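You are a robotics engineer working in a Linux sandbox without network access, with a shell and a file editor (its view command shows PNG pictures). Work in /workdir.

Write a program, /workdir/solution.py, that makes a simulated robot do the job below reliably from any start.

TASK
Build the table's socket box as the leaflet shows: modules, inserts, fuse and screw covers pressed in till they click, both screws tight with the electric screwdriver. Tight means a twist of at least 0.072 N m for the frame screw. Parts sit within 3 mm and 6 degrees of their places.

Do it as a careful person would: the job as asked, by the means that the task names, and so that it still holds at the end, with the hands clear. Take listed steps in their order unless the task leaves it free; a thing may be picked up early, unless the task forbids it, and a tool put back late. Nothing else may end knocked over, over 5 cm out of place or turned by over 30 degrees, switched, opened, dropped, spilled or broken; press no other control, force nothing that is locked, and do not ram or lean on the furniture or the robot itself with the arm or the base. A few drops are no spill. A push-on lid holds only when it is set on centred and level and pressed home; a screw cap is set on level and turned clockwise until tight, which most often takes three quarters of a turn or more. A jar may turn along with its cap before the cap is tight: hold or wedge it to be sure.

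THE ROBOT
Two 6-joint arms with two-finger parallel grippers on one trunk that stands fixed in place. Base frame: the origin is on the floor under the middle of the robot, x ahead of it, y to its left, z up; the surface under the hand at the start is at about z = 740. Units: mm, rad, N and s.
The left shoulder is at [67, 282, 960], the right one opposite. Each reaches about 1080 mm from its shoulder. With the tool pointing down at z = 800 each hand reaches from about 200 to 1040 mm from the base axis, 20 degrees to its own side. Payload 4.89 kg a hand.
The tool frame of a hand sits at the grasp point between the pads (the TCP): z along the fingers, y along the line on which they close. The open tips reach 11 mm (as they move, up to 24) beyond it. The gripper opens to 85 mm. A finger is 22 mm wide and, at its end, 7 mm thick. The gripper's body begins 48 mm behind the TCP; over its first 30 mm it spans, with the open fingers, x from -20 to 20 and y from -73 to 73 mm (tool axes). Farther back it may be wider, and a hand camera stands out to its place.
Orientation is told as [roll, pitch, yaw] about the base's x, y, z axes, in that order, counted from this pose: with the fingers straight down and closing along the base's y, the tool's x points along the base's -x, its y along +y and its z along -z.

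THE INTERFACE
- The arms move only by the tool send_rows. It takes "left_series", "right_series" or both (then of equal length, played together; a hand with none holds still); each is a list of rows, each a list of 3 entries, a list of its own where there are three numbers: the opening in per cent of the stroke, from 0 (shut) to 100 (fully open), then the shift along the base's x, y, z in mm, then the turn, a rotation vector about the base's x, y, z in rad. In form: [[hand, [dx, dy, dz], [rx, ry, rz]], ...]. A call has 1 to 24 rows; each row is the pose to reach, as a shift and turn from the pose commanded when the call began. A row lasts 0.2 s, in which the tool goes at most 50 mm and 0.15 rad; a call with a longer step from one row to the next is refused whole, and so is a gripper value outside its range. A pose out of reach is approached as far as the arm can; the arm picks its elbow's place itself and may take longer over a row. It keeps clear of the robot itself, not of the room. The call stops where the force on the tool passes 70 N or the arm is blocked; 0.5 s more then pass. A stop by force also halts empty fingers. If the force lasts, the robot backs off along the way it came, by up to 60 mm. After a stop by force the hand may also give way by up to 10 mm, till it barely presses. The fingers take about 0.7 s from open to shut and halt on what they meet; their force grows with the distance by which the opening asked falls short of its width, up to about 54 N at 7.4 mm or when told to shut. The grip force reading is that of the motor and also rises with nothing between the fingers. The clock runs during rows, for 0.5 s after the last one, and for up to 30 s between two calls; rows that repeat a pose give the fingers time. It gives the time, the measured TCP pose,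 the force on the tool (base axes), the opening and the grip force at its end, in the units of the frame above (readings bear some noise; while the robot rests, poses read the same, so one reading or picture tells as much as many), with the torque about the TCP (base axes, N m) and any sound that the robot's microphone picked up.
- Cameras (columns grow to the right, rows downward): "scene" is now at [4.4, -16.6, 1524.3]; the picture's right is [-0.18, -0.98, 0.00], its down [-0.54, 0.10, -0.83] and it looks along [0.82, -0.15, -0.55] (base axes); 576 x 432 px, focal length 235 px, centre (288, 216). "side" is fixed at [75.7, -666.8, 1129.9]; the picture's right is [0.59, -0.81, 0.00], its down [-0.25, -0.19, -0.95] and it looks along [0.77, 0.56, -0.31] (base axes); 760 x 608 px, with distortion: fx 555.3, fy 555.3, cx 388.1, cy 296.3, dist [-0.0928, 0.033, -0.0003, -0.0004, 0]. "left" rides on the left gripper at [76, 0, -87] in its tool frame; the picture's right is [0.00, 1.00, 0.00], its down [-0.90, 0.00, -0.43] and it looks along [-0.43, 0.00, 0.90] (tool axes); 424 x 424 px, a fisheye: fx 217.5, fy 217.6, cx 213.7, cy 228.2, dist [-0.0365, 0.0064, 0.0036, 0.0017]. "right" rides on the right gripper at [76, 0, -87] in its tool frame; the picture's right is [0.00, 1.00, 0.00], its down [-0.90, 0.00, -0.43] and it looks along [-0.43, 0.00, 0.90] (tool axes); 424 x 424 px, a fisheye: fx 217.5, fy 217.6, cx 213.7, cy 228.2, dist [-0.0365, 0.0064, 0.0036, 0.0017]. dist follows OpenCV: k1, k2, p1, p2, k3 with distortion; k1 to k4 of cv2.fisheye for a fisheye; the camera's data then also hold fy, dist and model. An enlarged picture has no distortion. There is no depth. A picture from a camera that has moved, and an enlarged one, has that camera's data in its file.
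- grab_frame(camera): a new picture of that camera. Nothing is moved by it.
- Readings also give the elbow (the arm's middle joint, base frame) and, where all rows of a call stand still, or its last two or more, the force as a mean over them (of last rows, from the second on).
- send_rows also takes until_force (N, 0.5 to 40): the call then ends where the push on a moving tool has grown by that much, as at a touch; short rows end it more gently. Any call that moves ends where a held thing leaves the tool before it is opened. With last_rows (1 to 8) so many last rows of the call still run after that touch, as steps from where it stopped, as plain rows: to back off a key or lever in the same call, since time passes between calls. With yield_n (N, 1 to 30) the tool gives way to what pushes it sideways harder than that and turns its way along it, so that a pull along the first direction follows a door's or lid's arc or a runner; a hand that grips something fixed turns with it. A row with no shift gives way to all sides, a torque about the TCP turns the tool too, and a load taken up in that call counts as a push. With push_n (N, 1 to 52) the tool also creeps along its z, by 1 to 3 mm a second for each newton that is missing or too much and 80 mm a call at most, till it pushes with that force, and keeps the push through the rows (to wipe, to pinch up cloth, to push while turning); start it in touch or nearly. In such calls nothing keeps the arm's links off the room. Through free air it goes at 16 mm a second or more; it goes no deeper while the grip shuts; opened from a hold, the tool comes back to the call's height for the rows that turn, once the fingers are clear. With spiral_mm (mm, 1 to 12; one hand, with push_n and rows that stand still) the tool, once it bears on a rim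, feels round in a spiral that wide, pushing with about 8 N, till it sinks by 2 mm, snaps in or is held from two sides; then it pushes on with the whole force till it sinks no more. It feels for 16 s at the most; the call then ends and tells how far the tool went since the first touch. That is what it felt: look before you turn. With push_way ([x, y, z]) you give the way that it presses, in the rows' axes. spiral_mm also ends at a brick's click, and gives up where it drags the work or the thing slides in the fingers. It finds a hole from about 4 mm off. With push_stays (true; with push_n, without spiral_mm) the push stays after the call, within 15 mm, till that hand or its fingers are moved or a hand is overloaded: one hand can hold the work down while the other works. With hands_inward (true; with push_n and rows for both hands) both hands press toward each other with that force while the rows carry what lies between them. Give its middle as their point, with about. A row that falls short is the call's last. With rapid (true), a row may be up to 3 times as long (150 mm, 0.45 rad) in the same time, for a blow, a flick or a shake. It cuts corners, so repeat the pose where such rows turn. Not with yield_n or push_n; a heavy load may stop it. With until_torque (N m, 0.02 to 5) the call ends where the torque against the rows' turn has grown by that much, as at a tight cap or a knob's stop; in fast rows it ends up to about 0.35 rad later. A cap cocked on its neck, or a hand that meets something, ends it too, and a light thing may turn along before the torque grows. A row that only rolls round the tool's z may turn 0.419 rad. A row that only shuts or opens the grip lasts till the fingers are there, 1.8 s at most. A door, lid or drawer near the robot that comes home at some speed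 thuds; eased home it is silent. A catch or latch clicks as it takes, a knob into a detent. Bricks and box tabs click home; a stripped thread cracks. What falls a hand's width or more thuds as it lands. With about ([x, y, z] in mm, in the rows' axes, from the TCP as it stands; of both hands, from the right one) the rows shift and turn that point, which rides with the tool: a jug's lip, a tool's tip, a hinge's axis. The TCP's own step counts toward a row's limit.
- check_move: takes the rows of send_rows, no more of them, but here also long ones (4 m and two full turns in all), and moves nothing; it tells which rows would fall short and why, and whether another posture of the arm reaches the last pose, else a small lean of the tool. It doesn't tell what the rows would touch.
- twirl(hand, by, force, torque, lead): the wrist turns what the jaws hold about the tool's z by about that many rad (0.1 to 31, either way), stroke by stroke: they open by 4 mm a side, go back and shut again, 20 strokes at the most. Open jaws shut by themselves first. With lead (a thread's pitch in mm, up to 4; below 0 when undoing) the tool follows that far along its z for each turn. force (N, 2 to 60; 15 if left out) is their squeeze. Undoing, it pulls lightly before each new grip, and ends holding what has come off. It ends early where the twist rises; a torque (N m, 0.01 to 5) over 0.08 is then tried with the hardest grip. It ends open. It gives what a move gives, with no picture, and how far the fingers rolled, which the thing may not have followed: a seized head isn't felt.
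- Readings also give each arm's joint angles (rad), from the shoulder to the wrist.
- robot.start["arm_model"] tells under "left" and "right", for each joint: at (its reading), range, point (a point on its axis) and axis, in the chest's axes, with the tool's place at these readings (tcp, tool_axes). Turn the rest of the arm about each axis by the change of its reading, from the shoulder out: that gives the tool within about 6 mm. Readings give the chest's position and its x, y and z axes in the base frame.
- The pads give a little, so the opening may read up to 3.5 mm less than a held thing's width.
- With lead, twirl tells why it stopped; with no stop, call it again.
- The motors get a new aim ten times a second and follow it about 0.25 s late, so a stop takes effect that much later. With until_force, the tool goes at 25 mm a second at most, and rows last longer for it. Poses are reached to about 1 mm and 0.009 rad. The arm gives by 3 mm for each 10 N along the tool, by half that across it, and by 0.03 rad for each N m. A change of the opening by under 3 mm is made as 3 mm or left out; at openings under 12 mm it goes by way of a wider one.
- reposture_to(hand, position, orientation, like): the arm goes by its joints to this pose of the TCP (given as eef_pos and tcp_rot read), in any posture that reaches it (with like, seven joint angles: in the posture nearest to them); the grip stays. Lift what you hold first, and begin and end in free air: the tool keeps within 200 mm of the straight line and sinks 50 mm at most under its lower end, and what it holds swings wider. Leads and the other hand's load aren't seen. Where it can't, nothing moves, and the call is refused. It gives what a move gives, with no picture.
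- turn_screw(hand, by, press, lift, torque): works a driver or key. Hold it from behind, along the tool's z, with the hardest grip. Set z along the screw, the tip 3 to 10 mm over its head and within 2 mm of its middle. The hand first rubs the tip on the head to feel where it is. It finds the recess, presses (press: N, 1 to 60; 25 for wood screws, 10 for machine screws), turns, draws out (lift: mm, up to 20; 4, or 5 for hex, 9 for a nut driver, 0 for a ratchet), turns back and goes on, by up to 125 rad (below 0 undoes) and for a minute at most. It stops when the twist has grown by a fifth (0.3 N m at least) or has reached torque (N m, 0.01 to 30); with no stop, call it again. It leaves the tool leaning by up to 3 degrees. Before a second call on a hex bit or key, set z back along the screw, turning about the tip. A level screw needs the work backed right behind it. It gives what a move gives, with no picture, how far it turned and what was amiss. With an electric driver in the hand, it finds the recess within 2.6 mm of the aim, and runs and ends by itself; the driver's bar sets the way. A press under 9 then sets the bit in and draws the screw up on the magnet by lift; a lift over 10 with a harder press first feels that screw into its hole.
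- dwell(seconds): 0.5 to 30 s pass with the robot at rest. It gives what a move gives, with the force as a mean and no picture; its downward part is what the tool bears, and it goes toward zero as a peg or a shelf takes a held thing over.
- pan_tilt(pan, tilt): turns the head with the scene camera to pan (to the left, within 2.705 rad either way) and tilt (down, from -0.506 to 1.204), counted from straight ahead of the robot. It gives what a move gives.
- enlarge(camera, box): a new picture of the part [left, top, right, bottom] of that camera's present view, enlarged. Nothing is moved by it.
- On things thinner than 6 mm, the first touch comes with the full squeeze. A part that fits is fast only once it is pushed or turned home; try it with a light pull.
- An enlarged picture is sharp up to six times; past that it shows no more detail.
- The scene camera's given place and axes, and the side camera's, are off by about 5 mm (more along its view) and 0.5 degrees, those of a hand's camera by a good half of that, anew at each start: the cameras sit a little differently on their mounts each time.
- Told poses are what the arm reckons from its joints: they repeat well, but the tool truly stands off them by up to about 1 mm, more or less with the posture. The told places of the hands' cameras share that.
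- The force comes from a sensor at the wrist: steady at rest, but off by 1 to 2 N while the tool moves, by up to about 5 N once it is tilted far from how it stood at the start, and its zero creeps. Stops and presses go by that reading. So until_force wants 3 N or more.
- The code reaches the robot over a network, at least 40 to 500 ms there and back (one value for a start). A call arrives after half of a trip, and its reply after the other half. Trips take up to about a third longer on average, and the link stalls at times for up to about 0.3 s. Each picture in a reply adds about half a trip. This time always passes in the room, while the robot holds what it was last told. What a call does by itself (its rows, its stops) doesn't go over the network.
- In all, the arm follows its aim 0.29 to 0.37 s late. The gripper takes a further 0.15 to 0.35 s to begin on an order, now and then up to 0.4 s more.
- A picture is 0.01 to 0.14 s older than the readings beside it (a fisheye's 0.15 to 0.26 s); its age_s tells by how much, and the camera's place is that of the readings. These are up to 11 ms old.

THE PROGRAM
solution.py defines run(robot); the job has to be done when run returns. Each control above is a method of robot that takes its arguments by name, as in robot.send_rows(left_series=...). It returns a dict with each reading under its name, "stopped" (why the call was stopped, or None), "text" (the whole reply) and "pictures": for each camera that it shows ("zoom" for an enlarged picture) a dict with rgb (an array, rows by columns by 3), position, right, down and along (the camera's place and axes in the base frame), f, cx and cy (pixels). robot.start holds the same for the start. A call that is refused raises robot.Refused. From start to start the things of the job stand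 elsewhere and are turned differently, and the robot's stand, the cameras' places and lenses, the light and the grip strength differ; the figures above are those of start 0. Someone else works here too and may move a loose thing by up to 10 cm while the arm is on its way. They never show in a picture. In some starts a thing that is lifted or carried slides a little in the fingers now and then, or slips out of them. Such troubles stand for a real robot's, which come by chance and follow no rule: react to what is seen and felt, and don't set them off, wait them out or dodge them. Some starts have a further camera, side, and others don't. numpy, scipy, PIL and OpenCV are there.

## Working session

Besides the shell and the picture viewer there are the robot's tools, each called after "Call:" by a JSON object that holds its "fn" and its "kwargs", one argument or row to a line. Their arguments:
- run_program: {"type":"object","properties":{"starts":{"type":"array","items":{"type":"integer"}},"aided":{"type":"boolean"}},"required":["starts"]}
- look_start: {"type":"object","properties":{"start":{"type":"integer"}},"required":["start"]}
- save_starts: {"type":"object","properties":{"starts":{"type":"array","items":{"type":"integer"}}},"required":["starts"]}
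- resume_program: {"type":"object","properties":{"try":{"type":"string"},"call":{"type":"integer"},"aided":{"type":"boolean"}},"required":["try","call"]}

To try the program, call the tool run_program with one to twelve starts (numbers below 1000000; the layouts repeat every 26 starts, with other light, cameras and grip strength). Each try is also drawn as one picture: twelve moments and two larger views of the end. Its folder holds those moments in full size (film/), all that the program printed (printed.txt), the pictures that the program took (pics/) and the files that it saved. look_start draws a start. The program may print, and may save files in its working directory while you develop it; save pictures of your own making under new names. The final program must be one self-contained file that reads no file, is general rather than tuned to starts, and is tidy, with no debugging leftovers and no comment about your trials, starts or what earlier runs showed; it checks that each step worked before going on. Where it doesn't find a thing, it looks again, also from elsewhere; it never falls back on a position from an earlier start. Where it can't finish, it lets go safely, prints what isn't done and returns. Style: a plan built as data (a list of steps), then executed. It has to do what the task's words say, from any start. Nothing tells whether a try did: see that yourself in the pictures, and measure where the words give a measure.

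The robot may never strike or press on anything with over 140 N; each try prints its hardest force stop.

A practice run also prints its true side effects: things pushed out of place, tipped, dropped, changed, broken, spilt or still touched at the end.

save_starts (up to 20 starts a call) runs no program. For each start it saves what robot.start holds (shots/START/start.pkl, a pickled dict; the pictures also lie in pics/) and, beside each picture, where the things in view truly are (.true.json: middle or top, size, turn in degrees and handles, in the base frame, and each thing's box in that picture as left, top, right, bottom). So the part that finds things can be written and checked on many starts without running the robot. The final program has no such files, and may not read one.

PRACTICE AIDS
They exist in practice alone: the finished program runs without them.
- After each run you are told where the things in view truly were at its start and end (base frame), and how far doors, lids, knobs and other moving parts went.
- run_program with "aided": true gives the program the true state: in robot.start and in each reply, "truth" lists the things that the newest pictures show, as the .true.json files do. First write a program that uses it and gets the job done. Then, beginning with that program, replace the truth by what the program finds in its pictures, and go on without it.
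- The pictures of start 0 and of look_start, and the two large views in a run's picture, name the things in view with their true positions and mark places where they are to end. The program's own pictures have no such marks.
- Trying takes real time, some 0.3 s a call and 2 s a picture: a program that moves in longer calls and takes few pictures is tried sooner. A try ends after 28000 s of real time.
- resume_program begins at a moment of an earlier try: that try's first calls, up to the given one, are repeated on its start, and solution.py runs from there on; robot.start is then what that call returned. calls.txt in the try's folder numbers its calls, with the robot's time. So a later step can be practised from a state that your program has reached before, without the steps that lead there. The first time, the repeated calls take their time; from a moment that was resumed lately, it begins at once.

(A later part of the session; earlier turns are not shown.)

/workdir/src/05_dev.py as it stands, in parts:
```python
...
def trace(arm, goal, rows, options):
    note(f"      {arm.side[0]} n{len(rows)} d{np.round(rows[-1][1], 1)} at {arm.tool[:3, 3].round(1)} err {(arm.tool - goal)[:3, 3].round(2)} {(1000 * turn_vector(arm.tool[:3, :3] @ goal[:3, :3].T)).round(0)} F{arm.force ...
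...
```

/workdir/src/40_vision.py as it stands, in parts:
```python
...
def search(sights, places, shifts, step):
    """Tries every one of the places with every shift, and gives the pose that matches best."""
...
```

View /workdir/runs/072_start78/film.png

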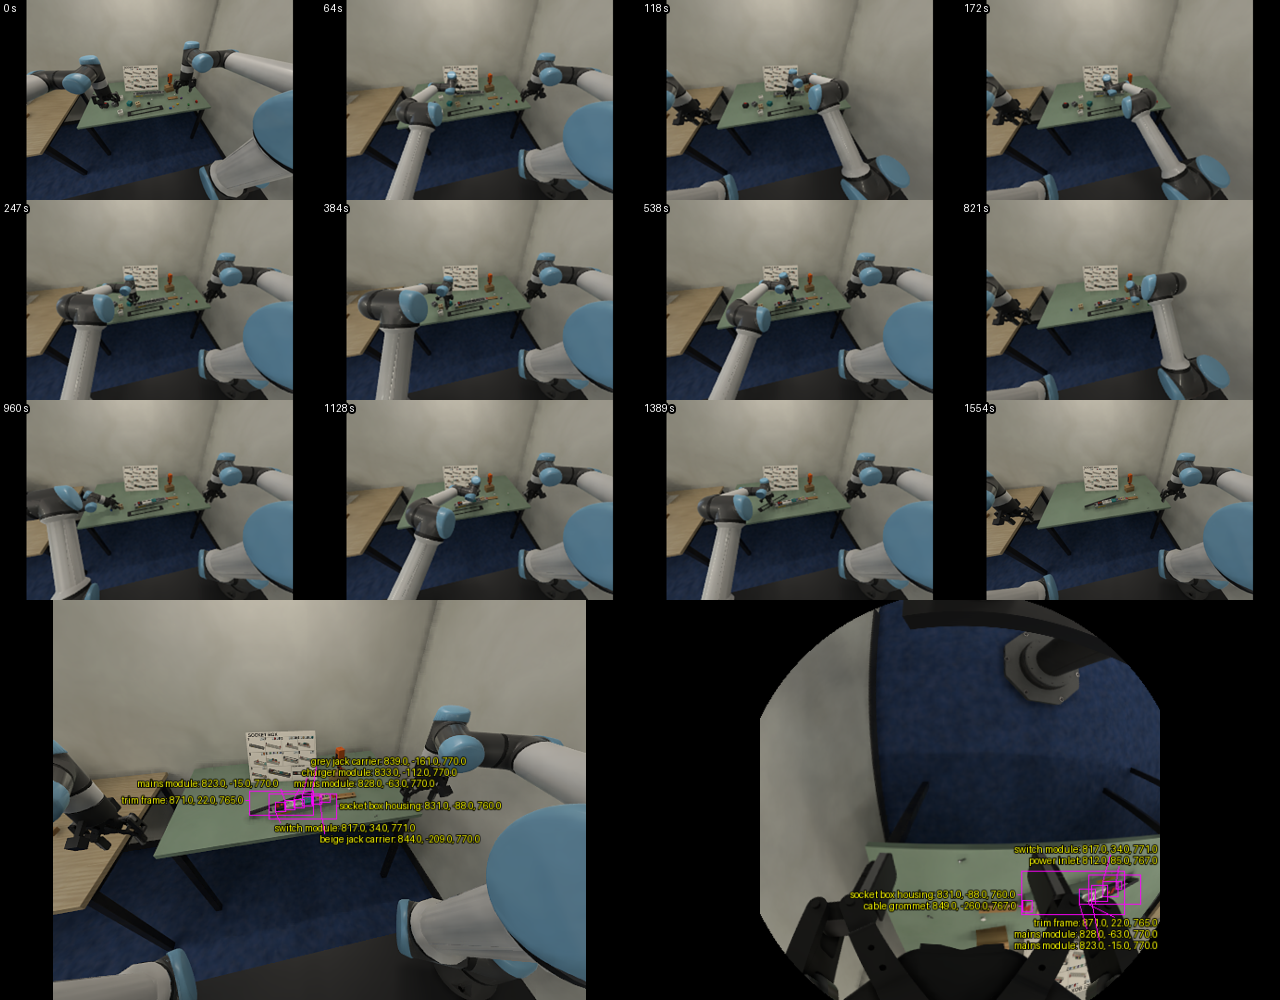

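```bash
cd /workdir; cat src/50_motion.py; awk '/ck .* 14 fit in the frame/{f=1} f' runs/072_start78/trace.txt | cut -c1-170 | head -24
```

```text
# ----------------------------------------------------------------------------
# Moving clear of things
# ----------------------------------------------------------------------------

ROOM_HALF_WIDTH = 770.0


def balls_floor(tool, balls):
    """The height of the hand's lowest point."""
    return (apply(tool, balls[:, :3])[:, 2] - balls[:, 3]).min()


def gaps(centres, radii, boxes):
    """For each set of balls, how near it comes to a box, to the table or to the room's sides."""
    if not centres.size:
        return np.zeros(centres.shape[:-2])
    nearest = np.minimum(centres[..., 2] - TABLE, ROOM_HALF_WIDTH - np.abs(centres[..., 1]))
    limit = (nearest - radii).min(-1, keepdims=True).clip(0, 36) + radii
    return (np.minimum(nearest, boxes.near(centres, limit.max()).distance(centres, limit)) - radii).min(-1)


def clearance(side, tools, balls, boxes):
    """How near the arm comes to things at each tool pose; minus infinity where it doesn't reach."""
    posture = Posture(side, tools)
    ok, out = posture.ok, np.full(len(tools), -np.inf)
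    out[ok] = np.minimum(gaps(apply(tools[ok], balls[:, :3]), balls[:, 3], boxes),
                         gaps(posture.centres[ok], posture.radii, boxes))
    return out


def route(side, start, goal, balls, boxes, height, vias):
    """Rows that lead to the goal clear of everything, slowly where things are near, and if they can, over the vias.

    On its way across, the hand keeps `height` mm over the table, above things that may have been moved.
    """
    ends = np.stack([start, goal])
    rolls, room = Posture(side, ends).roll, clearance(side, ends, balls, boxes).clip((-40, -3), 12)
    turning = abs(rolls[1] - rolls[0]) + np.linalg.norm(goal[:3, 2] - start[:3, 2])
    feet, rises = ends[:, :2, 3], (0, 12, 25, 45, 70, 110, 160, 230, 300)
    homeward = unit((ARM_BASE * [1, SIDES[side], 1] - ends[:, :3, 3]) * [1, 1, 0])
    pulls = [(0, 0)] + [pair for pull in (25, 70, 150, 260) for pair in ((pull, pull), (pull, 0), (0, pull))]
    detours = [(rise, [*lead, *vias, feet[1]]) for rise in rises[:5] for lead in ([], feet[:1]) if len(vias)]
    for veer in (0, 0.8, -0.8, 1.6, -1.6):
        ways = sorted(itertools.product(rises, pulls[veer != 0:]), key=lambda way: way[0] + 1.2 * max(way[1]))
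        detours += [(rise, feet + np.array(pull)[:, None] * homeward @ turn(veer * Z)[:, :2]) for rise, pull in ways]
    for narrow, (rise, stations) in itertools.product((0, 60), detours):
        level = max(ends[:, 2, 3].min(), TABLE + height) + rise
        over = np.column_stack([stations, np.full(len(stations), level)])
        over[[0, -1], 2] = np.maximum(ends[:, 2, 3], level)
        corners = np.stack([start[:3, 3], *over, goal[:3, 3]])
        lengths = np.linalg.norm(np.diff(corners, axis=0), axis=1) + 1e-3
        lengths[1:-1] *= 1 + 120 * turning / lengths[1:-1].sum()
        marks = np.concatenate([[0], lengths.cumsum()])
        along = np.linspace(0, marks[-1], int(marks[-1] / 4) + 2)
        share = np.interp(along, marks[[1, -2]], (0, 1))
        places = np.stack([np.interp(along, marks, column) for column in corners.T], 1)
        tools = rolled_tools(side, places, start[:3, 2] + share[:, None] * (goal[:3, 2] - start[:3, 2]),
                             rolls[0] + share * (rolls[1] - rolls[0]))
        widening = 0.15 * np.maximum(along - narrow, 0)
        wanted = np.minimum(np.minimum(room[0] + widening, room[1] + widening[::-1]), 12) - 1 - narrow / 60
        check = (along > 8) if not Posture(side, start).ok else along >= 0
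        if (clearance(side, tools[check][::5], balls, boxes) < wanted[check][::5]).any():
            continue
        free = clearance(side, tools, balls, boxes)
        if (free >= wanted)[check].all():
            steps = np.linalg.norm(np.diff(places, axis=0), axis=1)
            turns = np.linalg.norm(turn_vector(tools[1:, :3, :3] @ tools[:-1, :3, :3].swapaxes(1, 2)), axis=1)
            pace = np.clip(1.2 * np.maximum(free[1:], 0), 10, 42)
            time = np.concatenate([[0], np.maximum(steps / pace, turns / 0.115).cumsum()])
            rows = np.searchsorted(time, np.linspace(0, time[-1], math.ceil(time[-1]) + 1)[1:-1])
            return [*tools[rows], goal, goal]
    return None


@lru_cache(None)
def leanings():
    """Tool axes in every direction, upright or leaning about the fingers' closing line."""
    yaws, tilts = np.radians(np.arange(0, 360, 15)), np.radians(np.arange(-45, 61, 15))
    return (turn(yaws[:, None] * Z)[:, None] @ turn(tilts[:, None] * Y) @ DOWN).reshape(-1, 3, 3)
ck 646 14 fit in the frame
      r n8 d[-51.  199.9 -16.9] at [793.9 -19.6 831.2] err [ 0.08 -0.39 -0.33] [-3. -1. -3.] F[-2.  0.  0.] w0.0   
      r n3 d[-4.6 18.2 -9.1] at [789.4  -1.3 821.8] err [ 0.19 -0.14 -0.55] [-2. -1.  2.] F[-2. -0.  0.] w0.0 {'until_force': 9}  
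  #105 inspect frame 0.94 lead 10.0 [-0.6 -0.3 -0.6] true-est [0.1 0.2 0.1] tilt 0/0
frame: l w5 0>0 c2.6 via [894. 104.] z1
      l n1 d[0. 0. 0.] at [ 460.4  450.1 1050.1] err [0.32 0.05 0.1 ] [ 2.  2. -2.] F[-1.  0. -0.] w12.4   
      r n17 d[-329.3 -448.8  227.8] at [ 460.2 -449.7 1050.1] err [0.2 0.3 0.1] [ 4.  2. -2.] F[-1.  0.  0.] w0.0   
      l n14 d[ 249.3 -412.2 -220.3] at [710.2  38.4 830.5] err [0.75 0.52 0.81] [ 0. -2. -0.] F[1. 1. 1.] w12.4   
      l n3 d[ -0.1  -0.1 -48. ] at [709.5  38.3 782.1] err [0.05 0.42 0.26] [ 0. -2. -0.] F[0. 0. 0.] w12.4 {'until_force': 9}  
  #106 confirm frame 0.88 [ 1.8  0.7 -0. ]
      l n2 d[1.5 0.5 0.1] at [711.5  37.9 782.1] err [ 0.57 -0.51  0.15] [ 0.  3. -2.] F[0. 1. 0.] w12.4   
      l n17 d[  0.    0.  -23.1] at [711.6  38.  764.5] err [ 0.58 -0.32  5.6 ] [ 0.  2. -2.] F[0. 0. 1.] w12.4 {'until_force': 4} stopped in row 15 (left hand): the forc
      l n11 d[-0.6  0.3 -5.6] at [711.6  38.  764.5] err [ 0.58 -0.32  5.6 ] [ 0.  2. -2.] F[0. 0. 1.] w12.4 {'until_force': 4} stopped in row 5 (left hand): the force on
  take: touched -0.4 floor 2.0 force [0. 0. 1.]
      l n2 d[-0.7  0.4  2. ] at [710.6  38.3 766.7] err [-0.33 -0.11  0.21] [ 0.  3. -2.] F[0. 1. 1.] w12.4   
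      l n1 d[0. 0. 0.] at [710.4  38.3 766.7] err [-0.36 -0.05  0.1 ] [-1. -8. -0.] F[-0.  1.  0.] w4.8   
  take: width 4.8 force [-0.  1.  0.] seat [0.1 0.5 0.5]
      l n3 d[ 0.  0. 10.] at [710.6  38.2 776. ] err [-0.04 -0.14 -0.63] [ 1. -4. -0.] F[ 0.  0. -2.] w4.8   
      l n8 d[125.1  92.4  70. ] at [835.4 131.  846.5] err [-0.35  0.32  0.03] [ 4. -6.  2.] F[ 0.  1. -2.] w4.8   
      l n4 d[  6.3   4.5 -69.7] at [841.6 135.6 776.7] err [-0.36  0.33 -0.06] [0. 0. 2.] F[-0.  1. -1.] w4.8 {'until_force': 9}  
  #107 held 0.79 [ 0.4 -0.1 -0.1] 0.1 true-est [-0.4 -0.8 -0.5] tilt 0/0
      l n2 d[ 0.4 -0.3 -0.1] at [842.1 134.7 775.9] err [-0.18 -0.29 -0.71] [1. 1. 2.] F[-0.  0. -1.] w4.8   
      l n18 d[  0.   0. -20.] at [842.6 134.6 766.8] err [ 0.35 -0.34 10.31] [ 0. -2.  2.] F[0. 1. 1.] w4.8 {'until_force': 4.0} stopped in row 12 (left hand): the force 
  set down True 0.3
```

```bash
cd /workdir; cat src/40_vision.py
```

```text
# ----------------------------------------------------------------------------
# Vision: laying shapes over pictures
# ----------------------------------------------------------------------------

def sample(image, pixels):
    """The image's values at these pixels, which have the form (rows, columns, 2)."""
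    return cv2.remap(image, np.float32(pixels), None, cv2.INTER_LINEAR, borderMode=cv2.BORDER_REPLICATE)


# Each colour's range of log brightness, and how far its tint (the logs of red and of blue over green) may lie from
# its track, which leads from glare to deep shade. All in a light that gives the table its usual green and the brightness 1.
TABLE_GREEN = np.array([0.86, 1.0, 0.87])
COLOURS = {
    "table": (-0.9, 0.4, 0.07, [(-0.15, -0.14)]),
    "aluminium": (-0.8, 2.0, 0.08, [(-0.03, 0.0)]),
    "white": (-0.15, 2.0, 0.08, [(-0.01, -0.03)]),
    "grey": (-0.9, 0.15, 0.08, [(-0.03, 0.01)]),
    "black": (-4.0, 0.0, 0.13, [(0.0, 0.01)]),
    "hole": (-5.0, -0.45, 0.5, [(0.0, -0.1)]),
    "steel": (-3.0, 2.0, 0.14, [(-0.08, -0.07)]),
    "beige": (-0.6, 0.7, 0.1, [(0.08, -0.22)]),
    "wood": (-1.1, 0.5, 0.14, [(0.2, -0.42)]),
    "teal": (-1.5, 0.5, 0.15, [(-0.47, 0.0), (-1.7, 0.0)]),
    "green": (-1.9, 0.4, 0.15, [(-0.38, -0.3), (-0.9, -0.66), (-1.6, -1.0)]),
    "blue": (-1.8, 0.5, 0.17, [(-0.2, 0.33), (-0.5, 0.58), (-1.4, 0.85)]),
    "purple": (-1.9, 0.4, 0.17, [(0.11, 0.25), (0.35, 0.68), (0.8, 1.28)]),
    "yellow": (-1.4, 0.6, 0.17, [(0.07, -0.58), (0.17, -2.0)]),
    "orange": (-1.6, 0.6, 0.2, [(0.35, -0.42), (0.57, -0.6), (0.72, -1.5)]),
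    "red": (-1.7, 0.6, 0.2, [(0.55, -0.04), (1.8, -0.18)]),
    "label": (-2.0, 1.0, 0.4, [(0.07, -0.77), (0.26, -2.8)]),
}


def off_track(tints, track):
    """How far each tint lies from the line through the track's points."""
    track = np.float32(track)
    least = np.linalg.norm(tints - track[0], axis=-1)
    for start, way in zip(track, np.diff(track, axis=0)):
        share = np.clip((tints - start) @ way / (way @ way), 0, 1)
        least = np.minimum(least, np.linalg.norm(tints - start - share[..., None] * way, axis=-1))
    return least


def table_colour(rgb, expected):
    """The colour of the table in this picture: that of the pixels with about the expected tint."""
    pixels = cv2.blur(rgb, (3, 3))[::4, ::4].reshape(-1, 3) + 3.0
    tint = np.log(pixels / expected)
    alike = np.linalg.norm(tint - tint.mean(1, keepdims=True), axis=1) < 0.06
    return np.median(pixels[alike], 0) if alike.mean() > 0.1 else expected


def colour_map(picture, name):
    """How well each pixel has this colour, from 0 to 1."""
    if name.startswith("not "):
        return 1 - colour_map(picture, name[4:])
    cache = picture.cache
    if name == "edge" and name not in cache:
        smooth = cv2.GaussianBlur(np.float32(picture.rgb), (0, 0), 1.8)
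        span = np.linalg.norm(cv2.morphologyEx(smooth, cv2.MORPH_GRADIENT, np.ones((9, 9))), axis=2)
        cache[name] = np.clip(span / (smooth.mean(2) + 40) / 0.15 - 0.45, 0, 1)
    if "tint" not in cache:
        even = (cv2.GaussianBlur(np.float32(picture.rgb), (0, 0), 0.8) + 3) * np.float32(
            TABLE_GREEN / table_colour(picture.rgb, picture.table))
        cache["tint"], cache["light"] = np.log(even[..., ::2] / even[..., 1:2]), np.log(even.mean(2))
    if name not in cache:
        (darkest, lightest, tolerance, track), light = COLOURS[name], cache["light"]
        match = np.clip(2 - 1.5 * off_track(cache["tint"], track) / tolerance, 0, 1)
        match *= np.clip(0.5 + 5 * np.minimum(light - darkest, lightest - light), 0, 1)
        if name == "steel":             # it mirrors the table, and shows by its glints and shades
            patchy = np.abs(light - cv2.medianBlur(light, 5)) + np.abs(light - cv2.blur(light, (11, 11)))
            match *= np.clip(cv2.blur(patchy, (3, 3)) / 0.06 - 0.5, 0, 1)
        cache[name] = np.float16(match)
    return cache[name]


def hand_boxes(opening):
    """The gripper as boxes in the tool frame, for what it hides."""
    half, tip, boxes = opening / 2, tip_length(opening), Boxes.between((-38, -42, -130), (32, 42, -62))
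    boxes += Boxes.between((-20, -30, -70), (20, 30, -48))
    for sign in (-1, 1):
        boxes += Boxes.between((-11, sign * (half + 0.3), tip - 38), (11, sign * (half + 7.5), tip - 1))
        boxes += Boxes.between((-8, sign * (half + 7), tip - 38), (8, sign * (half + 13.5), tip - 4))
        boxes += Boxes.between((-19, sign * (half - 1), tip - 56), (19, sign * (half + 30), tip - 38))
        boxes += Boxes.between((-19, sign * (half * 0.4 + 2), -70), (19, sign * (half + 40), tip - 56))
    return boxes


class View:
    """A picture together with what stands in the way in it."""

    def __init__(self, picture, others=Boxes()):
        self.picture = picture
        self.blockers = (others + hand_boxes(picture.opening).moved(picture.tool)).grown(0.5)

    def _shown(self, shape, place, local, normals):
        """Which of these surface points of the placed shape are in sight."""
        points, eye = apply(place, local), self.picture.eye
        shown = self.picture.inside(self.picture.project(points))
        blockers = self.blockers.near(np.vstack([points[shown], eye]), 0)
        shown[shown] = ~(shape.boxes.grown(-0.2).hide((local + 0.4 * normals)[shown], point_of(inverse(place), eye))
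                         | blockers.hide(points[shown], eye))
        return shown

    def outline(self, shape, place):
        """The shape's visible edges: their points, their normals in the picture, their weights."""
        centres, ways, first, second, radius, clear = np.split(shape.edges, (3, 6, 9, 12, 13), 1)
        sight = unit(point_of(inverse(place), self.picture.eye) - centres)
        a, b = (first * sight).sum(1, keepdims=True), (second * sight).sum(1, keepdims=True)
        crease = (a > 0) & (b > 0)
        normals = unit(np.where(crease, first + second, first * abs(b) + second * abs(a)))
        weights = np.where(crease, clear * (np.minimum(a, b) > 0.12), 1.0 * ((a > 0) | (b > 0)))[:, 0]
        keep = (weights > 0.05) & (np.abs((ways * sight).sum(1)) < 0.95)
        local = centres + radius * normals
        keep[keep] = self._shown(shape, place, local[keep], (normals * (1 + radius))[keep])
        points = apply(place, local[keep])
        along = unit(self.picture.project(points + ways[keep] @ place[:3, :3].T) - self.picture.project(points))
        return points, along[:, ::-1] * (1, -1), weights[keep]

    def spots(self, shape, place):
        """The shape's visible spots of colour."""
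        local, normals = shape.spots[:, :3], shape.spots[:, 3:]
        keep = (unit(point_of(inverse(place), self.picture.eye) - local) * normals).sum(1) > 0.3
        keep[keep] = self._shown(shape, place, local[keep], normals[keep])
        return apply(place, local[keep]), shape.colours[keep]

    def tells(self, shape, place):
        """For each of the shape's visible tells, how well it has its colour."""
        eye = point_of(inverse(place), self.picture.eye)
        return [look_up(colour_map(self.picture, colour)[None], 0, self.picture.project(point_of(place, point)))
                for point, normal, colour in shape.tells
                if unit(eye - point) @ normal > 0.25 and self._shown(shape, place, point[None], normal[None])[0]]

    def edge_offsets(self, pixels, across, reach):
        """How far along `across` the nearest good edge lies from each pixel, and how clear it is."""
        if "smooth" not in self.picture.cache:
            self.picture.cache["smooth"] = cv2.GaussianBlur(np.float32(self.picture.rgb), (0, 0), 0.7)
        offsets = np.arange(-math.ceil(reach) - 2, math.ceil(reach) + 2.1, 0.5)
        lines = pixels[:, None] + offsets[:, None] * across[:, None]
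        along = (across[:, ::-1] * (1, -1))[:, None]
        profile = sum(sample(self.picture.cache["smooth"], lines + k * along) for k in (-2, 0, 2)) / 3
        slope = np.linalg.norm(profile[:, 4:] - profile[:, :-4], axis=2)
        contrast = slope / (profile[:, 2:-2].mean(2) + 40)
        offsets = offsets[2:-2]
        peak = np.zeros(slope.shape, bool)
        peak[:, 1:-1] = (slope[:, 1:-1] >= slope[:, :-2]) & (slope[:, 1:-1] > slope[:, 2:])
        clarity = peak * contrast ** 2 / (contrast ** 2 + 0.09 ** 2)
        best = (clarity * contrast ** 0.3 * np.exp(-(offsets / reach) ** 2))[:, 1:-1].argmax(1) + 1
        rows = np.arange(len(pixels))
        before, top, after = (slope[rows, best + k] for k in (-1, 0, 1))
        fraction = np.clip(0.5 * (after - before) / np.maximum(2 * top - before - after, 1e-6), -1, 1)
        return offsets[best] + 0.5 * fraction, clarity[rows, best]


def firmness(axis, slide, spin, lift, lean):
    """Weights for a thing that lies against a plane: it may slide and spin in it, but hardly leave it."""
    normal = np.outer(axis, axis)
    weights = np.zeros((6, 6))
    weights[:3, :3] = normal / lift ** 2 + (np.eye(3) - normal) / slide ** 2
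    weights[3:, 3:] = normal / spin ** 2 + (np.eye(3) - normal) / lean ** 2
    return weights


def fit(sights, guess, prior, reaches=(6, 4, 3, 2, 2), expected=None):
    """Moves a shape from the guess till its edges lie on those of the pictures.

    sights: pairs of a view and the shape that it shows. Gives the pose and the share of the
    edges that were found.
    """
    place, support, pivot = guess, 0.0, None
    expected = guess if expected is None else expected
    for reach in reaches:
        outlines = [(view, *view.outline(shape, place)) for view, shape in sights]
        outlines = [outline for outline in outlines if len(outline[1]) > 5]
        if not outlines:
            return guess, 0.0
        if pivot is None:
            pivot = point_of(inverse(place), np.vstack([outline[1] for outline in outlines]).mean(0))
        middle, rows = point_of(place, pivot), []
        for view, points, across, weights in outlines:
            picture = view.picture
            pixels = picture.project(points)
            offsets, clarity = view.edge_offsets(pixels, across, reach)
            slopes = np.stack([((picture.project(points + 0.01 * e) - pixels) * across).sum(1) / 0.01
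                               for e in (X, Y, Z)], 1)
            noise = math.hypot(0.4, 0.05 * picture.scale(middle))
            rows.append(np.column_stack([slopes, np.cross(points - middle, slopes), offsets]) / noise)
            rows[-1] = np.column_stack([rows[-1], weights, clarity])
        rows = np.vstack(rows)
        jacobian, offsets, weights, clarity = rows[:, :6], rows[:, 6], rows[:, 7], rows[:, 8]
        astray = np.concatenate([point_of(expected, pivot) - middle,
                                 turn_vector(expected[:3, :3] @ place[:3, :3].T)])
        twist = np.zeros(6)
        for width in (2.0 * reach, 1.2 * reach, 0.7 * reach, 0.7 * reach):
            trust = weights * clarity / (1 + ((offsets - jacobian @ twist) / width) ** 2) ** 2
            weighted = jacobian.T * trust * min(1, 60 / weights.sum())
            twist = np.linalg.solve(weighted @ jacobian + prior, weighted @ offsets + prior @ astray)
        place = twisted(place, twist, middle)
        support = np.average(clarity / (1 + ((offsets - jacobian @ twist) / 3) ** 4), weights=weights)
    return place, support


def edge_maps(picture, spread):
    """For eight directions, how clear an edge runs within `spread` pixels of each pixel."""
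    if ("edges", spread) not in picture.cache:
        smooth = cv2.GaussianBlur(np.float32(picture.rgb), (0, 0), 0.8)
        slopes = np.stack([cv2.Sobel(smooth, -1, *order) / 4 for order in ((1, 0), (0, 1))], -1)
        energy = (slopes ** 2).sum(-1)
        main = np.take_along_axis(slopes, energy.argmax(2)[..., None, None], 2)[:, :, 0]
        contrast = energy.sum(2) / (smooth.mean(2) + 40) ** 2
        angle, maps = np.arctan2(main[..., 1], main[..., 0]), []
        for k in range(8):
            clarity = contrast / (contrast + 0.14 ** 2) * np.cos(angle - np.float32(k * math.pi / 8)) ** 6
            clarity = cv2.dilate(clarity, np.ones((spread // 2 * 2 + 1,) * 2))
            maps.append(cv2.GaussianBlur(clarity, (0, 0), 0.3 + 0.35 * spread))
        picture.cache["edges", spread] = np.float16(maps)
    return picture.cache["edges", spread]


def look_up(maps, layers, pixels):
    columns, rows = np.moveaxis(np.rint(pixels).astype(int), -1, 0)
    return maps[layers, rows.clip(0, maps.shape[1] - 1), columns.clip(0, maps.shape[2] - 1)].astype(np.float32)


def search(sights, places, shifts, step):
    """Tries every one of the places with every shift, and gives the pose that matches best."""
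    best, most = places[0], -1.0
    for place in places:
        edges, colours = [np.zeros((len(shifts), 0))], [np.zeros((len(shifts), 0))]
        for view, shape in sights:
            picture = view.picture
            points, across, weights = view.outline(shape, place)
            if len(points) > 5:
                few = np.flatnonzero(weights > 0.5)[::len(points) // 150 + 1]
                layers = np.rint(np.arctan2(across[few, 1], across[few, 0]) * 8 / math.pi).astype(int) % 8
                spread = min((1, 2, 4, 8), key=lambda n: abs(n - step * picture.scale(points.mean(0))))
                pixels = picture.project(points[few] + shifts[:, None])
                edges.append(look_up(edge_maps(picture, spread), layers, pixels))
            points, names = view.spots(shape, place)
            for name in set(names):
                pixels = picture.project(points[names == name][::len(points) // 80 + 1] + shifts[:, None])
                colours.append(look_up(colour_map(picture, name)[None], 0, pixels))
        scores = sum(found.sum(1) / (found.shape[1] + 2) for found in map(np.hstack, (edges, colours)))
        if scores.max() > most:
            best, most = shifted(place, shifts[scores.argmax()]), scores.max()
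    return best


def grid(axes, reach, step):
    """Shifts along these axes, up to `reach` either way."""
    steps = np.linspace(-reach, reach, 2 * math.ceil(reach / step) + 1)
    return np.array(list(itertools.product(steps, repeat=len(axes)))) @ np.array(axes)


def colour_share(sights, place, only=None):
    """The share of the shape's visible spots (or of those of one colour) that look as they should."""
    found = [np.zeros(0)]
    for view, shape in sights:
        points, names = view.spots(shape, place)
        for name in set(names) & {only} if only else set(names):
            pixels = view.picture.project(points[names == name])
            found.append(look_up(colour_map(view.picture, name)[None], 0, pixels))
    found = np.concatenate(found)
    return found.sum() / (len(found) + 0.5)


def locate(shape, guess, views, reach, swing, axis=Z, lift=1.0, lean=0.005):
    """Finds a shape that may be `reach` mm and `swing` rad from the guess, square to the axis.

    Gives its pose, and a score from 0 to 1 for how well the pictures bear it out.
    """
    sights = [(view, shape) for view in views]
    points = np.vstack([view.outline(shape, guess)[0] for view in views] + [np.zeros((0, 3))])
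    if len(points) < 10:
        return guess, 0.0
    middle = points.mean(0)
    size = np.linalg.norm(np.cross(points - middle, axis), axis=1).mean() * 1.3
    finest = 1.5 / max(view.picture.scale(middle) for view in views)
    first = unit(np.cross(axis, guess[:3, np.abs(axis @ guess[:3, :3]).argmin()]))
    place, step = guess, max(reach / 8, finest, size * swing / 40)
    while True:
        angles = grid([[1]], min(swing, math.pi), 1.5 * step / size)
        places = [twisted(place, np.concatenate([np.zeros(3), angle * axis]), middle) for angle in angles]
        place = search(sights, places, grid([first, np.cross(axis, first)], reach, step), step)
        if step < 2.5 * finest:
            break
        reach, swing, step = 1.5 * step, min(swing, 2 * step / size), max(step / 3, finest)
    place, support = fit(sights, place, firmness(axis, 3.0, 3.0 / size, min(lift, shape.size / 80), min(lean, 0.6 / shape.size)))
    glare = 0.4 if finest < 0.5 else 0.0        # from close by, glare may wash out a thing's colour
    return place, math.sqrt(support * max(colour_share(sights, place), glare))


def settle(shape, place, level, views):
    """The best pose of a long shape that lies near this height; its edges fit nearly as well a little nearer or farther off."""
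    sights, prior = [(view, shape) for view in views], firmness(Z, 3, 0.05, 1, 0.6 / shape.size)
    sight = unit(sum((view.outline(shape, place)[0] - view.picture.eye).sum(0) for view in views))
    fits = [fit(sights, shifted(place, step * sight), prior, expected=pose([*place[:2, 3], level], place[:3, :3]))
            for step in (0, -2.5, 2.5)]
    best, support = max(fits[1:], key=lambda found: found[1])
    return best if support > fits[0][1] + 0.02 else fits[0][0]


def recognise(kind, shape, guesses, views, reach, before, trust=0.0):
    """Tells which way round a thing lies, near one of the guesses; the first counts `trust` more.

    Gives its pose, its score, and how sure that way is: by its lead over the next best, and by its tells.
    Of ways that look the same, the one that is nearest to its pose `before` is taken.
    """
    def apart(a, b):
        return min(gap(twin, b)[1] for twin in a @ alike)

    laden = len(shape.edges) > len(kind.shape.edges)
    ways, alike = [], kind.alike()[:1 if laden else None]
    for guess in guesses:
        found, _ = locate(shape, guess, views, reach, kind.swing(guess))
        for quarter in range(4):
            place = twisted(found, quarter * math.pi / 2 * np.eye(6)[5], point_of(found, shape.middle))
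            if all(apart(place, other) > 0.3 for *_, other in ways):
                place, _ = locate(shape, place, views, 2, 0.02)
                fits = [(view, *locate(shape, place, [view], 1.5, 0.01)) for view in views]
                score = np.mean([score for _, _, score in fits if score] or 0)
                tells = [match - 0.5 for view, seen, _ in fits for match in view.tells(kind.shape, seen)]
                weight = 20 * score + 7 * sum(tells) / (len(tells) + 2) - 0.2 * apart(place, before)
                ways.append((weight + trust * (guess is guesses[0]), score, 10 * np.mean(tells or 1), place))
    ways.sort(key=lambda way: -way[0])
    if DEBUG: print([(round(w, 1), round(s, 2), round(math.degrees(apart(p, DEBUG[0])))) for w, s, _, p in ways[:4]])  # dev
    weight, score, telling, place = ways[0]
    twins = place @ alike[:None if kind.symmetry else 1]
    return min(twins, key=lambda twin: gap(twin, before)[1]), score, min(weight - (ways + [(0,)])[1][0], telling)


def locate_held(shape, guess, views):
    """Finds a shape between the fingers, where it may have slid or swung; gives its pose and support.

    The pictures tell little along their line of sight, so slides across it, down and out of the hand are tried first.
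    """
    def merit(found):
        place, support = found
        return (support + 0.6 * colour_share(sights, place) + 0.25 * np.mean(views[-1].tells(shape, place) or 0.7)
                - 0.035 * np.linalg.norm((place - guess)[:3, 3] * (1, 1, 0.6)) - 0.5 * gap(place, guess)[1])

    sights, picture = [(view, shape) for view in views], views[-1].picture
    closing, sight, slack = picture.tool[:3, 1], picture.place[:3, 2], max(1, gap(picture.tool, guess)[0] / 40)
    snug = firmness(closing, 0.1, 0.001, 0.1, 0.001) / slack ** 2
    fits = [fit(sights, guess, snug)]
    if fits[0][1] < 0.78 or gap(fits[0][0], guess)[0] > 1:
        for way, least, most in ((unit(np.cross(closing, sight)), -7, 7), (-Z, 1, 12), (picture.tool[:3, 2], 1, 12)):
            fits.append(fit(sights, search(sights, [guess], np.arange(least, most, 0.3)[:, None] * way, 0.3), snug))
    if max(support for _, support in fits) < 0.7:
        swung, _ = locate(shape, guess, views, 9, min(0.35, 25 / shape.size), closing, 0.1, 0.001)
        fits.append(fit(sights, shifted(swung, (guess - swung)[:3, 3] @ sight * sight * (shape.size < 40)), snug))
    return max(fits, key=merit)


def locate_in(pictures, others, shape, guess, swing):
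    """Locates a shape in those of the pictures that show most of it."""
    views = [View(picture, others) for picture in pictures]
    shown = np.array([len(view.outline(shape, guess)[0]) for view in views])
    order = [k for k in np.argsort(-shown)[:2 if shape.size < 150 else 6] if shown[k] > 0.3 * shown.max()]
    return locate(shape, guess, [views[k] for k in order], min(4 + shape.size / 9, 16), swing)


class TopView:
    """The table as seen from above, put together from several pictures."""
    CELL = 2.0
    ORIGIN, CELLS = np.array([480.0, -760.0]), (380, 760)

    def __init__(self, pictures, known):
        self.pictures, self.known = pictures, known
        self.clear = [self._clear(picture) for picture in pictures]
        self.bare = self.colour("table", TABLE) > 0.5
        _, patches = cv2.connectedComponents(cv2.morphologyEx(np.uint8(self.bare), cv2.MORPH_OPEN, np.ones((11, 11))))
        largest = np.bincount(patches.ravel(), patches.ravel() > 0).argmax()
        self.on_table = cv2.fillConvexPoly(np.zeros(self.CELLS, np.uint8),
                                           cv2.convexHull(cv2.findNonZero(np.uint8(patches == largest))), 1)

    def inland(self, points):
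        """How far these points lie from the table's edge."""
        depth = cv2.distanceTransform(np.pad(self.on_table[1:-1, 1:-1], 1), cv2.DIST_L2, 3) * self.CELL
        return look_up(depth[None], 0, ((points[..., :2] - self.ORIGIN) / self.CELL)[..., ::-1])

    def _clear(self, picture):
        """The pixels that show neither the hand nor a thing that is known already."""
        clear = np.ones(picture.rgb.shape[:2], np.float32)
        for corners in (self.known.grown(2) + hand_boxes(picture.opening).moved(picture.tool)).corners():
            if ((corners - picture.eye) @ picture.place[:3, 2]).min() > 5:
                cv2.fillConvexPoly(clear, cv2.convexHull(np.int32(picture.project(corners))), 0)
        return clear

    def colour(self, name, level):
        """For each cell, how well it has this colour in the pictures that show it."""
        to_base = np.array([[0, self.CELL, self.ORIGIN[0]], [self.CELL, 0, self.ORIGIN[1]], [0, 0, level]])
        total = np.zeros(self.CELLS + (2,), np.float32)
        for picture, clear in zip(self.pictures, self.clear):
            lens = np.array([[picture.f, 0, picture.centre[0]], [0, picture.f, picture.centre[1]], Z])
            warp = lens @ picture.place[:3, :3].T @ (to_base - np.outer(picture.eye, Z))
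            layers = cv2.GaussianBlur(np.dstack([colour_map(picture, name) * clear, clear]), (0, 0),
                                      0.4 * self.CELL * picture.f / (picture.eye[2] - level))
            ahead = warp[2, 0] * np.arange(self.CELLS[1]) + warp[2, 1] * np.arange(self.CELLS[0])[:, None]
            total += (ahead + warp[2, 2] > 0)[..., None] * cv2.warpPerspective(
                layers, warp, self.CELLS[::-1], flags=cv2.INTER_LINEAR | cv2.WARP_INVERSE_MAP)
        return total[..., 0] / np.maximum(total[..., 1], 0.5)

    def candidates(self, kind, shape, rest, count):
        """The poses at which the table shows a patch of the shape's main colour and its form, and how well."""
        points, normals, height = shape.spots[:, :3], shape.spots[:, 3:], kind.height(rest)
        shown = (normals @ rest[2] > 0.3) & ~shape.boxes.grown(-0.2).hide(points + 0.4 * normals, 1e5 * rest[2])
        name = Counter(shape.colours[shown]).most_common(1)[0][0]
        spots = points[shown & (shape.colours == name)] @ rest.T
        colour = self.colour(name, TABLE + height + spots[:, 2].mean())
        size, moat = np.linalg.norm(spots[:, :2], axis=1).max(), 2 + 2 * shape.spacing + 0.3 * height
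        half = math.ceil((size + moat + 8) / self.CELL)
        best, headings = np.zeros(self.CELLS, np.float32), np.zeros(self.CELLS)
        for angle in np.arange(0, math.tau, min(8 / size, 0.5)):
            inner = np.zeros((2 * half + 1,) * 2, np.float32)
            np.add.at(inner, tuple(np.int32(np.rint((spots @ turn(angle * Z).T)[:, :2] / self.CELL) + half).T), 1)
            away = cv2.distanceTransform(np.uint8(inner == 0), cv2.DIST_L2, 3) * self.CELL
            outer = (away > moat) & (away < moat + 8)
            match = cv2.filter2D(colour, -1, inner / inner.sum() - 0.7 * outer / outer.sum(),
                                 borderType=cv2.BORDER_CONSTANT)
            headings[match > best] = angle
            best = np.maximum(best, match)
        if height < 6:      # what is so low has bare table all round it
            ring = cv2.circle(np.zeros((17, 17), np.float32), (8, 8), 8, 1)
            best *= cv2.filter2D(np.float32(self.bare), -1, ring / ring.sum())
        best *= cv2.erode(self.on_table, np.ones((5, 25)), borderValue=0) | (size > 100)
        for _ in range(count):
            cell = np.unravel_index(best.argmax(), best.shape)
            if best[cell] < 0.15:
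                return
            spot = [*(self.ORIGIN + self.CELL * np.array(cell)), TABLE + height]
            yield pose(spot, turn(headings[cell] * Z) @ rest), best[cell]
            cv2.circle(best, (int(cell[1]), int(cell[0])), int(min(size, 30) / self.CELL + 4), 0, -1)

    def find(self, kind, shape, rests):
        """The best match for this shape in the pictures: its pose and its score."""
        best, most = (None, 0.0), 0.0
        for found, match in self.candidates(kind, shape, kind.rests[0], 3):
            for guess in kind.laid(found, rests) if match > most else ():
                place, score = locate_in(self.pictures, self.known, shape, guess, kind.swing(guess))
                if score * match > most and score > kind.seen:
                    best, most = (place, score), score * match
        return best


def calibrate(arm):
    """Finds where the hand's camera truly sits, by the open fingers in its picture."""
    picture = arm.photo(point_of(arm.tool, (0, 0, 0)), 62)
    mount = picture.place = inverse(picture.tool) @ picture.place
    view = View(picture)
    view.blockers = Boxes()
    sights = [(view, finger_shape())]
    fingers = search(sights, [pose()], grid([X, Y, Z], 10, 0.9), 0.9)
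    fingers, support = fit(sights, fingers, firmness(Z, 3, 0.004, 3, 0.004), expected=pose())
    if support > 0.8:
        arm.camera_fix = inverse(arm.mount) @ inverse(fingers) @ mount
    return support > 0.8
```

```bash
cd /workdir; cat > dev/t80.py <<'E'
import glob,re,sys,numpy as np
rows=[]
for f in sorted(glob.glob('/workdir/runs/0[4-9]*/trace.txt')):
    L=open(f).read().split('\n'); part=None; carries=0
    for i,l in enumerate(L):
        m=re.match(r'(\w[\w ]*): [lr] w\d',l)
        if m: part=m.group(1); via='via' in l
        if l.startswith('  take: width') or l.startswith('  nip'): t0=i
        if 'left the tool' in l or 'the held thing' in l:
            at=re.search(r'at \[(.*?)\]',l).group(1); w=re.search(r' w([\d.]+)',l).group(1)
            calls=[x for x in L[t0:i+1] if x.startswith('      ')]
            nr=[int(re.search(r' n(\d+)',x).group(1)) for x in calls]
            row=re.search(r'row (\d+)',l).group(1)
            nxt=[x for x in L[i:i+70] if x.startswith('found')]
            if len(calls)<12: print(f.split('/')[3],part,'via' if via else '',np.array(at.split(),float).round().astype(int),'w',w,'rows',nr,'row',row,[re.sub(' +',' ',x[6:]) for x in nxt[:2]])
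E
python3 dev/t80.py | cut -c1-170; awk '/ck .* 14 fit in the frame/{f=1} f' runs/072_start78/trace.txt | cut -c1-170 | sed -n 25,52p
```

```text
045_start3 inlet  [ 696 -238  834] w 0.0 rows [3, 20] row 15 ['inlet 0.59']
046_start4 inlet  [ 709 -202  783] w 0.0 rows [3, 12, 3] row 3 []
046_start9 fuse  [ 750 -314  821] w 0.0 rows [3, 20] row 18 []
047_start1 blue insert  [870 374 836] w 0.0 rows [3, 17, 2, 2] row 1 ['blue insert 0.96 [1037. 370. 747.]']
047_start12 blue insert  [744 -37 843] w 0.0 rows [3, 20] row 6 ['blue insert 0.83 [ 694. -142. 749.]']
047_start3 purple insert  [873 388 842] w 0.0 rows [3, 7] row 6 ['purple insert 0.85 [1075. 405. 747.]']
047_start4 inlet  [ 700 -378  834] w 0.0 rows [3, 20] row 6 ['inlet 0.82 [ 633. -397. 752.]', 'inlet 0.79 [ 692. -387. 753.]']
047_start8 blue insert  [926 301 836] w 0.0 rows [3, 20, 2, 2, 2, 17] row 1 []
047_start9 charger  [920  49 872] w 3.1 rows [3, 14] row 4 ['charger 0.93 [931. 36. 762.]']
047_start9 grey carrier  [686 389 872] w 15.3 rows [3, 20] row 5 ['grey carrier 0.73 [709. 441. 762.]']
050_start5 blue insert  [730  60 861] w 0.0 rows [3, 14] row 9 ['blue insert 0.75 [776. 60. 747.]', 'blue insert 0.76 [778. 57. 749.]']
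051_start12 switch  [763 228 848] w 0.0 rows [3, 11] row 9 ['switch 0.83 [787. 280. 764.]']
051_start4 blue insert  [912 112 843] w 0.0 rows [3, 20, 11] row 8 ['blue insert 0.86 [885. 158. 748.]']
051_start5 beige carrier  [844 186 874] w 0.0 rows [3, 20] row 14 ['beige carrier 0.89 [887. 169. 762.]']
051_start5 green insert via [ 744 -386  794] w 0.0 rows [3, 9] row 8 ['green insert 0.84 [ 752. -443. 748.]']
051_start5 screw 2  [ 701 -131  844] w 0.0 rows [3, 17] row 7 ['screw 2 0.69 [736. -46. 750.]']
051_start6 grommet  [ 783 -147  835] w 0.0 rows [3, 11] row 9 ['grommet 0.95 [ 764. -170. 753.]']
051_start6 charger  [886 204 871] w 0.0 rows [3, 14] row 4 ['charger 0.93 [887. 229. 762.]']
051_start6 screw 1  [700 125 844] w 0.0 rows [3, 20] row 18 ['screw 1 0.87 [697. 90. 744.]']
051_start8 blue insert  [883 325 841] w 0.0 rows [1, 9, 14] row 7 ['blue insert 0.95 [838. 350. 748.]']
051_start9 inlet  [828 285 858] w 0.0 rows [3, 13] row 13 ['inlet 0.71 [711. 346. 748.]']
052_start17 beige carrier  [887 375 814] w 33.5 rows [3, 5] row 5 ['beige carrier 0.90 [918. 369. 761.]']
052_start17 yellow insert via [ 841 -300  793] w 0.0 rows [3, 16] row 7 ['yellow insert 0.85 [ 882. -312. 748.]']
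052_start18 beige carrier  [929 464 814] w 11.2 rows [3, 20] row 16 ['beige carrier 0.82 [951. 490. 762.]']
052_start18 screw 2  [892 202 846] w 0.0 rows [3, 20] row 5 ['screw 2 0.64 [905. 232. 749.]']
052_start25 charger  [720  81 876] w 9.7 rows [3, 20, 20] row 4 ['charger 0.81 [703. 59. 763.]']
057_start18 screw 2 via [903 133 790] w 0.0 rows [3, 20] row 6 ['screw 2 0.84 [872. 77. 744.]']
058_start26 frame  [ 790 -106  842] w 0.0 rows [3, 5] row 5 ['frame 0.89 [740. -10. 746.]']
058_start30 screw 2  [ 807 -217  845] w 0.0 rows [3, 20] row 11 ['screw 2 0.88 [ 770. -248. 743.]']
058_start37 purple insert  [852 358 833] w 0.0 rows [1, 9] row 8 []
058_start50 blue insert  [779  -6 860] w 0.0 rows [3, 14] row 6 ['fuse 0.76 [745. -38. 746.]', 'blue insert 0.88 [ 766. -105. 748.]']
058_start50 fuse  [705 -92 843] w 0.0 rows [3, 20] row 4 ['fuse 0.83 [ 684. -153. 746.]']
059_start27 screw 2  [708 179 845] w 0.0 rows [3, 20] row 19 ['screw 2 0.73 [651. 135. 750.]']
059_start46 grey carrier  [868  71 872] w 0.0 rows [3, 20] row 14 ['grey carrier 0.86 [881. 83. 763.]']
059_start46 purple insert via [670 216 783] w 0.0 rows [3, 20, 2, 3] row 3 ['purple insert 0.91 [665. 203. 748.]', 'blue insert 0.93 [780. 194. 747.]']
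059_start46 purple insert  [737 249 843] w 0.0 rows [3, 19] row 7 ['blue insert 0.93 [780. 194. 747.]', 'purple insert 0.94 [757. 268. 753.]']
065_start54 purple insert  [739 215 843] w 0.0 rows [1, 9, 6] row 6 ['purple insert 0.86 [744. 121. 748.]']
065_start54 yellow insert  [ 646 -163  843] w 0.0 rows [3, 20] row 5 ['yellow insert 0.00 False', 'yellow insert 0.00 False']
065_start55 purple insert  [806 244 861] w 0.0 rows [3, 16] row 10 ['purple insert 0.96 [824. 271. 753.]']
065_start58 screw 2 via [686 -50 788] w 0.0 rows [3, 20] row 8 ['screw 2 0.82 [688. -43. 744.]']
065_start59 charger  [837 -38 871] w 0.0 rows [3, 8] row 7 ['charger 0.85 [883. 46. 762.]']
065_start59 blue insert  [752 393 841] w 0.0 rows [1, 9, 10] row 8 ['blue insert 0.69 [744. 369. 753.]']
065_start59 screw 2 via [ 706 -283  776] w 0.0 rows [3, 6, 3, 2] row 2 ['screw 2 0.82 [ 704. -283. 744.]']
065_start60 grommet via [ 673 -207  814] w 0.0 rows [3, 20] row 16 ['grommet 0.85 [ 710. -255. 748.]']
065_start60 blue insert via [847 -56 853] w 0.0 rows [3, 16] row 6 ['blue insert 0.88 [ 884. -111. 747.]']
065_start60 grey carrier  [891 136 872] w 29.5 rows [3, 20] row 20 ['grey carrier 0.82 [882. 135. 763.]']
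072_start74 blue insert  [766 455 842] w 0.0 rows [3, 20, 8] row 8 ['blue insert 0.64 [ 651. -520. 753.]']
072_start76 blue insert via [ 744 -336  788] w 0.0 rows [3, 20] row 8 ['blue insert 0.86 [ 718. -354. 748.]']
072_start76 beige carrier  [860 293 872] w 34.3 rows [3, 19] row 7 ['beige carrier 0.90 [901. 367. 761.]']
072_start78 frame  [831   0 842] w 0.0 rows [3, 8] row 8 ['frame 0.00 False', 'cover 1 0.75 [1137. 201. 748.]']
      l n1 d[0. 0. 0.] at [842.6 134.6 766.7] err [ 0.   0.  -0.1] [-0. -0.  0.] F[0. 0. 0.] w12.8   
      l n4 d[ 0.   0.  21.5] at [842.8 134.6 787.9] err [ 0.2  0.  -0.4] [-0. -0.  0.] F[0. 0. 0.] w12.8   
      l n9 d[ 34.1 -72.4  41.8] at [876.8  63.  830.2] err [0.08 0.84 0.2 ] [ 4.  0. -2.] F[-0.  1.  1.] w12.8   
      l n2 d[ 3.3 -7.2 -8. ] at [880.1  55.5 821.8] err [ 0.09  0.35 -0.3 ] [2. 1. 4.] F[0. 1. 1.] w12.8 {'until_force': 9}  
  #108 inspect frame 0.89 lead 10.0 [0.3 0.1 0.1] true-est [-0.8 -0.8 -0.6] tilt 0/0
frame: l w56 0>0 c0.7
      l n1 d[0. 0. 0.] at [880.1  55.5 821.9] err [ 0.07  0.28 -0.14] [2. 1. 3.] F[0. 1. 1.] w64.0   
      l n8 d[-16.1  94.1   3. ] at [864.5 149.7 825. ] err [ 0.6   0.35 -0.  ] [-3. -1.  5.] F[-1.  0.  1.] w64.0   
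      l n3 d[ -0.1  -0.1 -47.8] at [863.6 149.9 776.7] err [-0.3   0.55 -0.53] [-3.  1.  3.] F[-0.  0.  0.] w64.0 {'until_force': 9}  
  #109 confirm frame 0.84 [-0.2  0.3 -0.6]
      l n2 d[-0.2  0.2 -0.4] at [863.7 149.9 776.9] err [0.03 0.28 0.14] [-5. -0.  2.] F[-0.  0.  0.] w64.0   
      l n18 d[  0.    0.  -24.4] at [864.  149.5 758.3] err [ 0.33 -0.17  5.91] [-3. -2.  2.] F[0. 0. 2.] w64.0 {'until_force': 4} stopped in row 16 (left hand): the forc
      l n11 d[-0.3  0.2 -5.9] at [863.9 149.5 758.4] err [ 0.23 -0.17  6.01] [-3. -2.  2.] F[0. 0. 2.] w64.0 {'until_force': 4} stopped in row 6 (left hand): the force on
  take: touched -0.1 floor 3.4 force [0. 0. 2.]
      l n2 d[-0.2  0.1  3.3] at [862.9 149.5 761.1] err [-0.77 -0.12 -0.59] [ 7.  5. -7.] F[-0. -0.  0.] w64.0   
      l n1 d[0. 0. 0.] at [863.  149.5 761.3] err [-0.28 -0.06 -0.09] [ 2.  2. -3.] F[-0.  0.  1.] w56.1   
  take: width 56.1 force [-0.  0.  1.] seat [-0.4  1.  -0.8]
      l n3 d[ 0.  0. 10.] at [863.2 149.8 771.6] err [0.01 0.26 0.24] [ 5.  3. -2.] F[-0.  0. -2.] w56.1   
      l n8 d[ -35.2 -166.7   70. ] at [8.314e+02 3.000e-01 8.415e+02] err [ 3.4  17.41  0.08] [ 4. -3. 43.] F[-0.  1.  0.] w0.0  stopped in row 8 (left hand): the held th
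      r n2 d[0. 0. 0.] at [ 459.8 -449.8 1050. ] err [-0.24  0.14 -0.02] [3. 2. 0.] F[-1.  0.  0.] w0.0   
      l n1 d[0. 0. 0.] at [8.314e+02 5.000e-01 8.413e+02] err [ 0.   0.2 -0.2] [-0.  2.  0.] F[-0.  1.  0.] w0.0   
      l n4 d[ 0.  0. 30.] at [8.316e+02 7.000e-01 8.717e+02] err [0.2 0.3 0.3] [ 0. -1. -0.] F[-0.  0. -0.] w0.0   
      r n1 d[0. 0. 0.] at [ 459.8 -449.9 1050. ] err [-0.2   0.02 -0.02] [3. 1. 0.] F[-1.  0.  0.] w85.3   
      l n16 d[-371.5  449.5  178.5] at [ 459.6  449.8 1049.8] err [-0.4 -0.2 -0.2] [-2. -0.  2.] F[-0.  0.  0.] w0.0   
      r n9 d[310.  -70.1 -15. ] at [ 769.6 -520.  1034.8] err [-0.4  0.  -0.2] [ 2.  2. -0.] F[-2.  0.  0.] w85.3   
      r n6 d[1.00e-01 2.08e+02 0.00e+00] at [ 770.1 -311.7 1035.1] err [0.1 0.3 0.1] [0. 2. 0.] F[-2. -0. -0.] w85.3   
      r n6 d[ -0. 208.  -0.] at [ 770.  -103.7 1035.1] err [0.  0.3 0.1] [0. 2. 0.] F[-2. -1.  0.] w85.3   
      r n5 d[130.  -0.  -0.] at [ 899.7 -104.2 1035.2] err [-0.3 -0.2  0.2] [-2.  2. -0.] F[-2.  0.  1.] w85.3   
```

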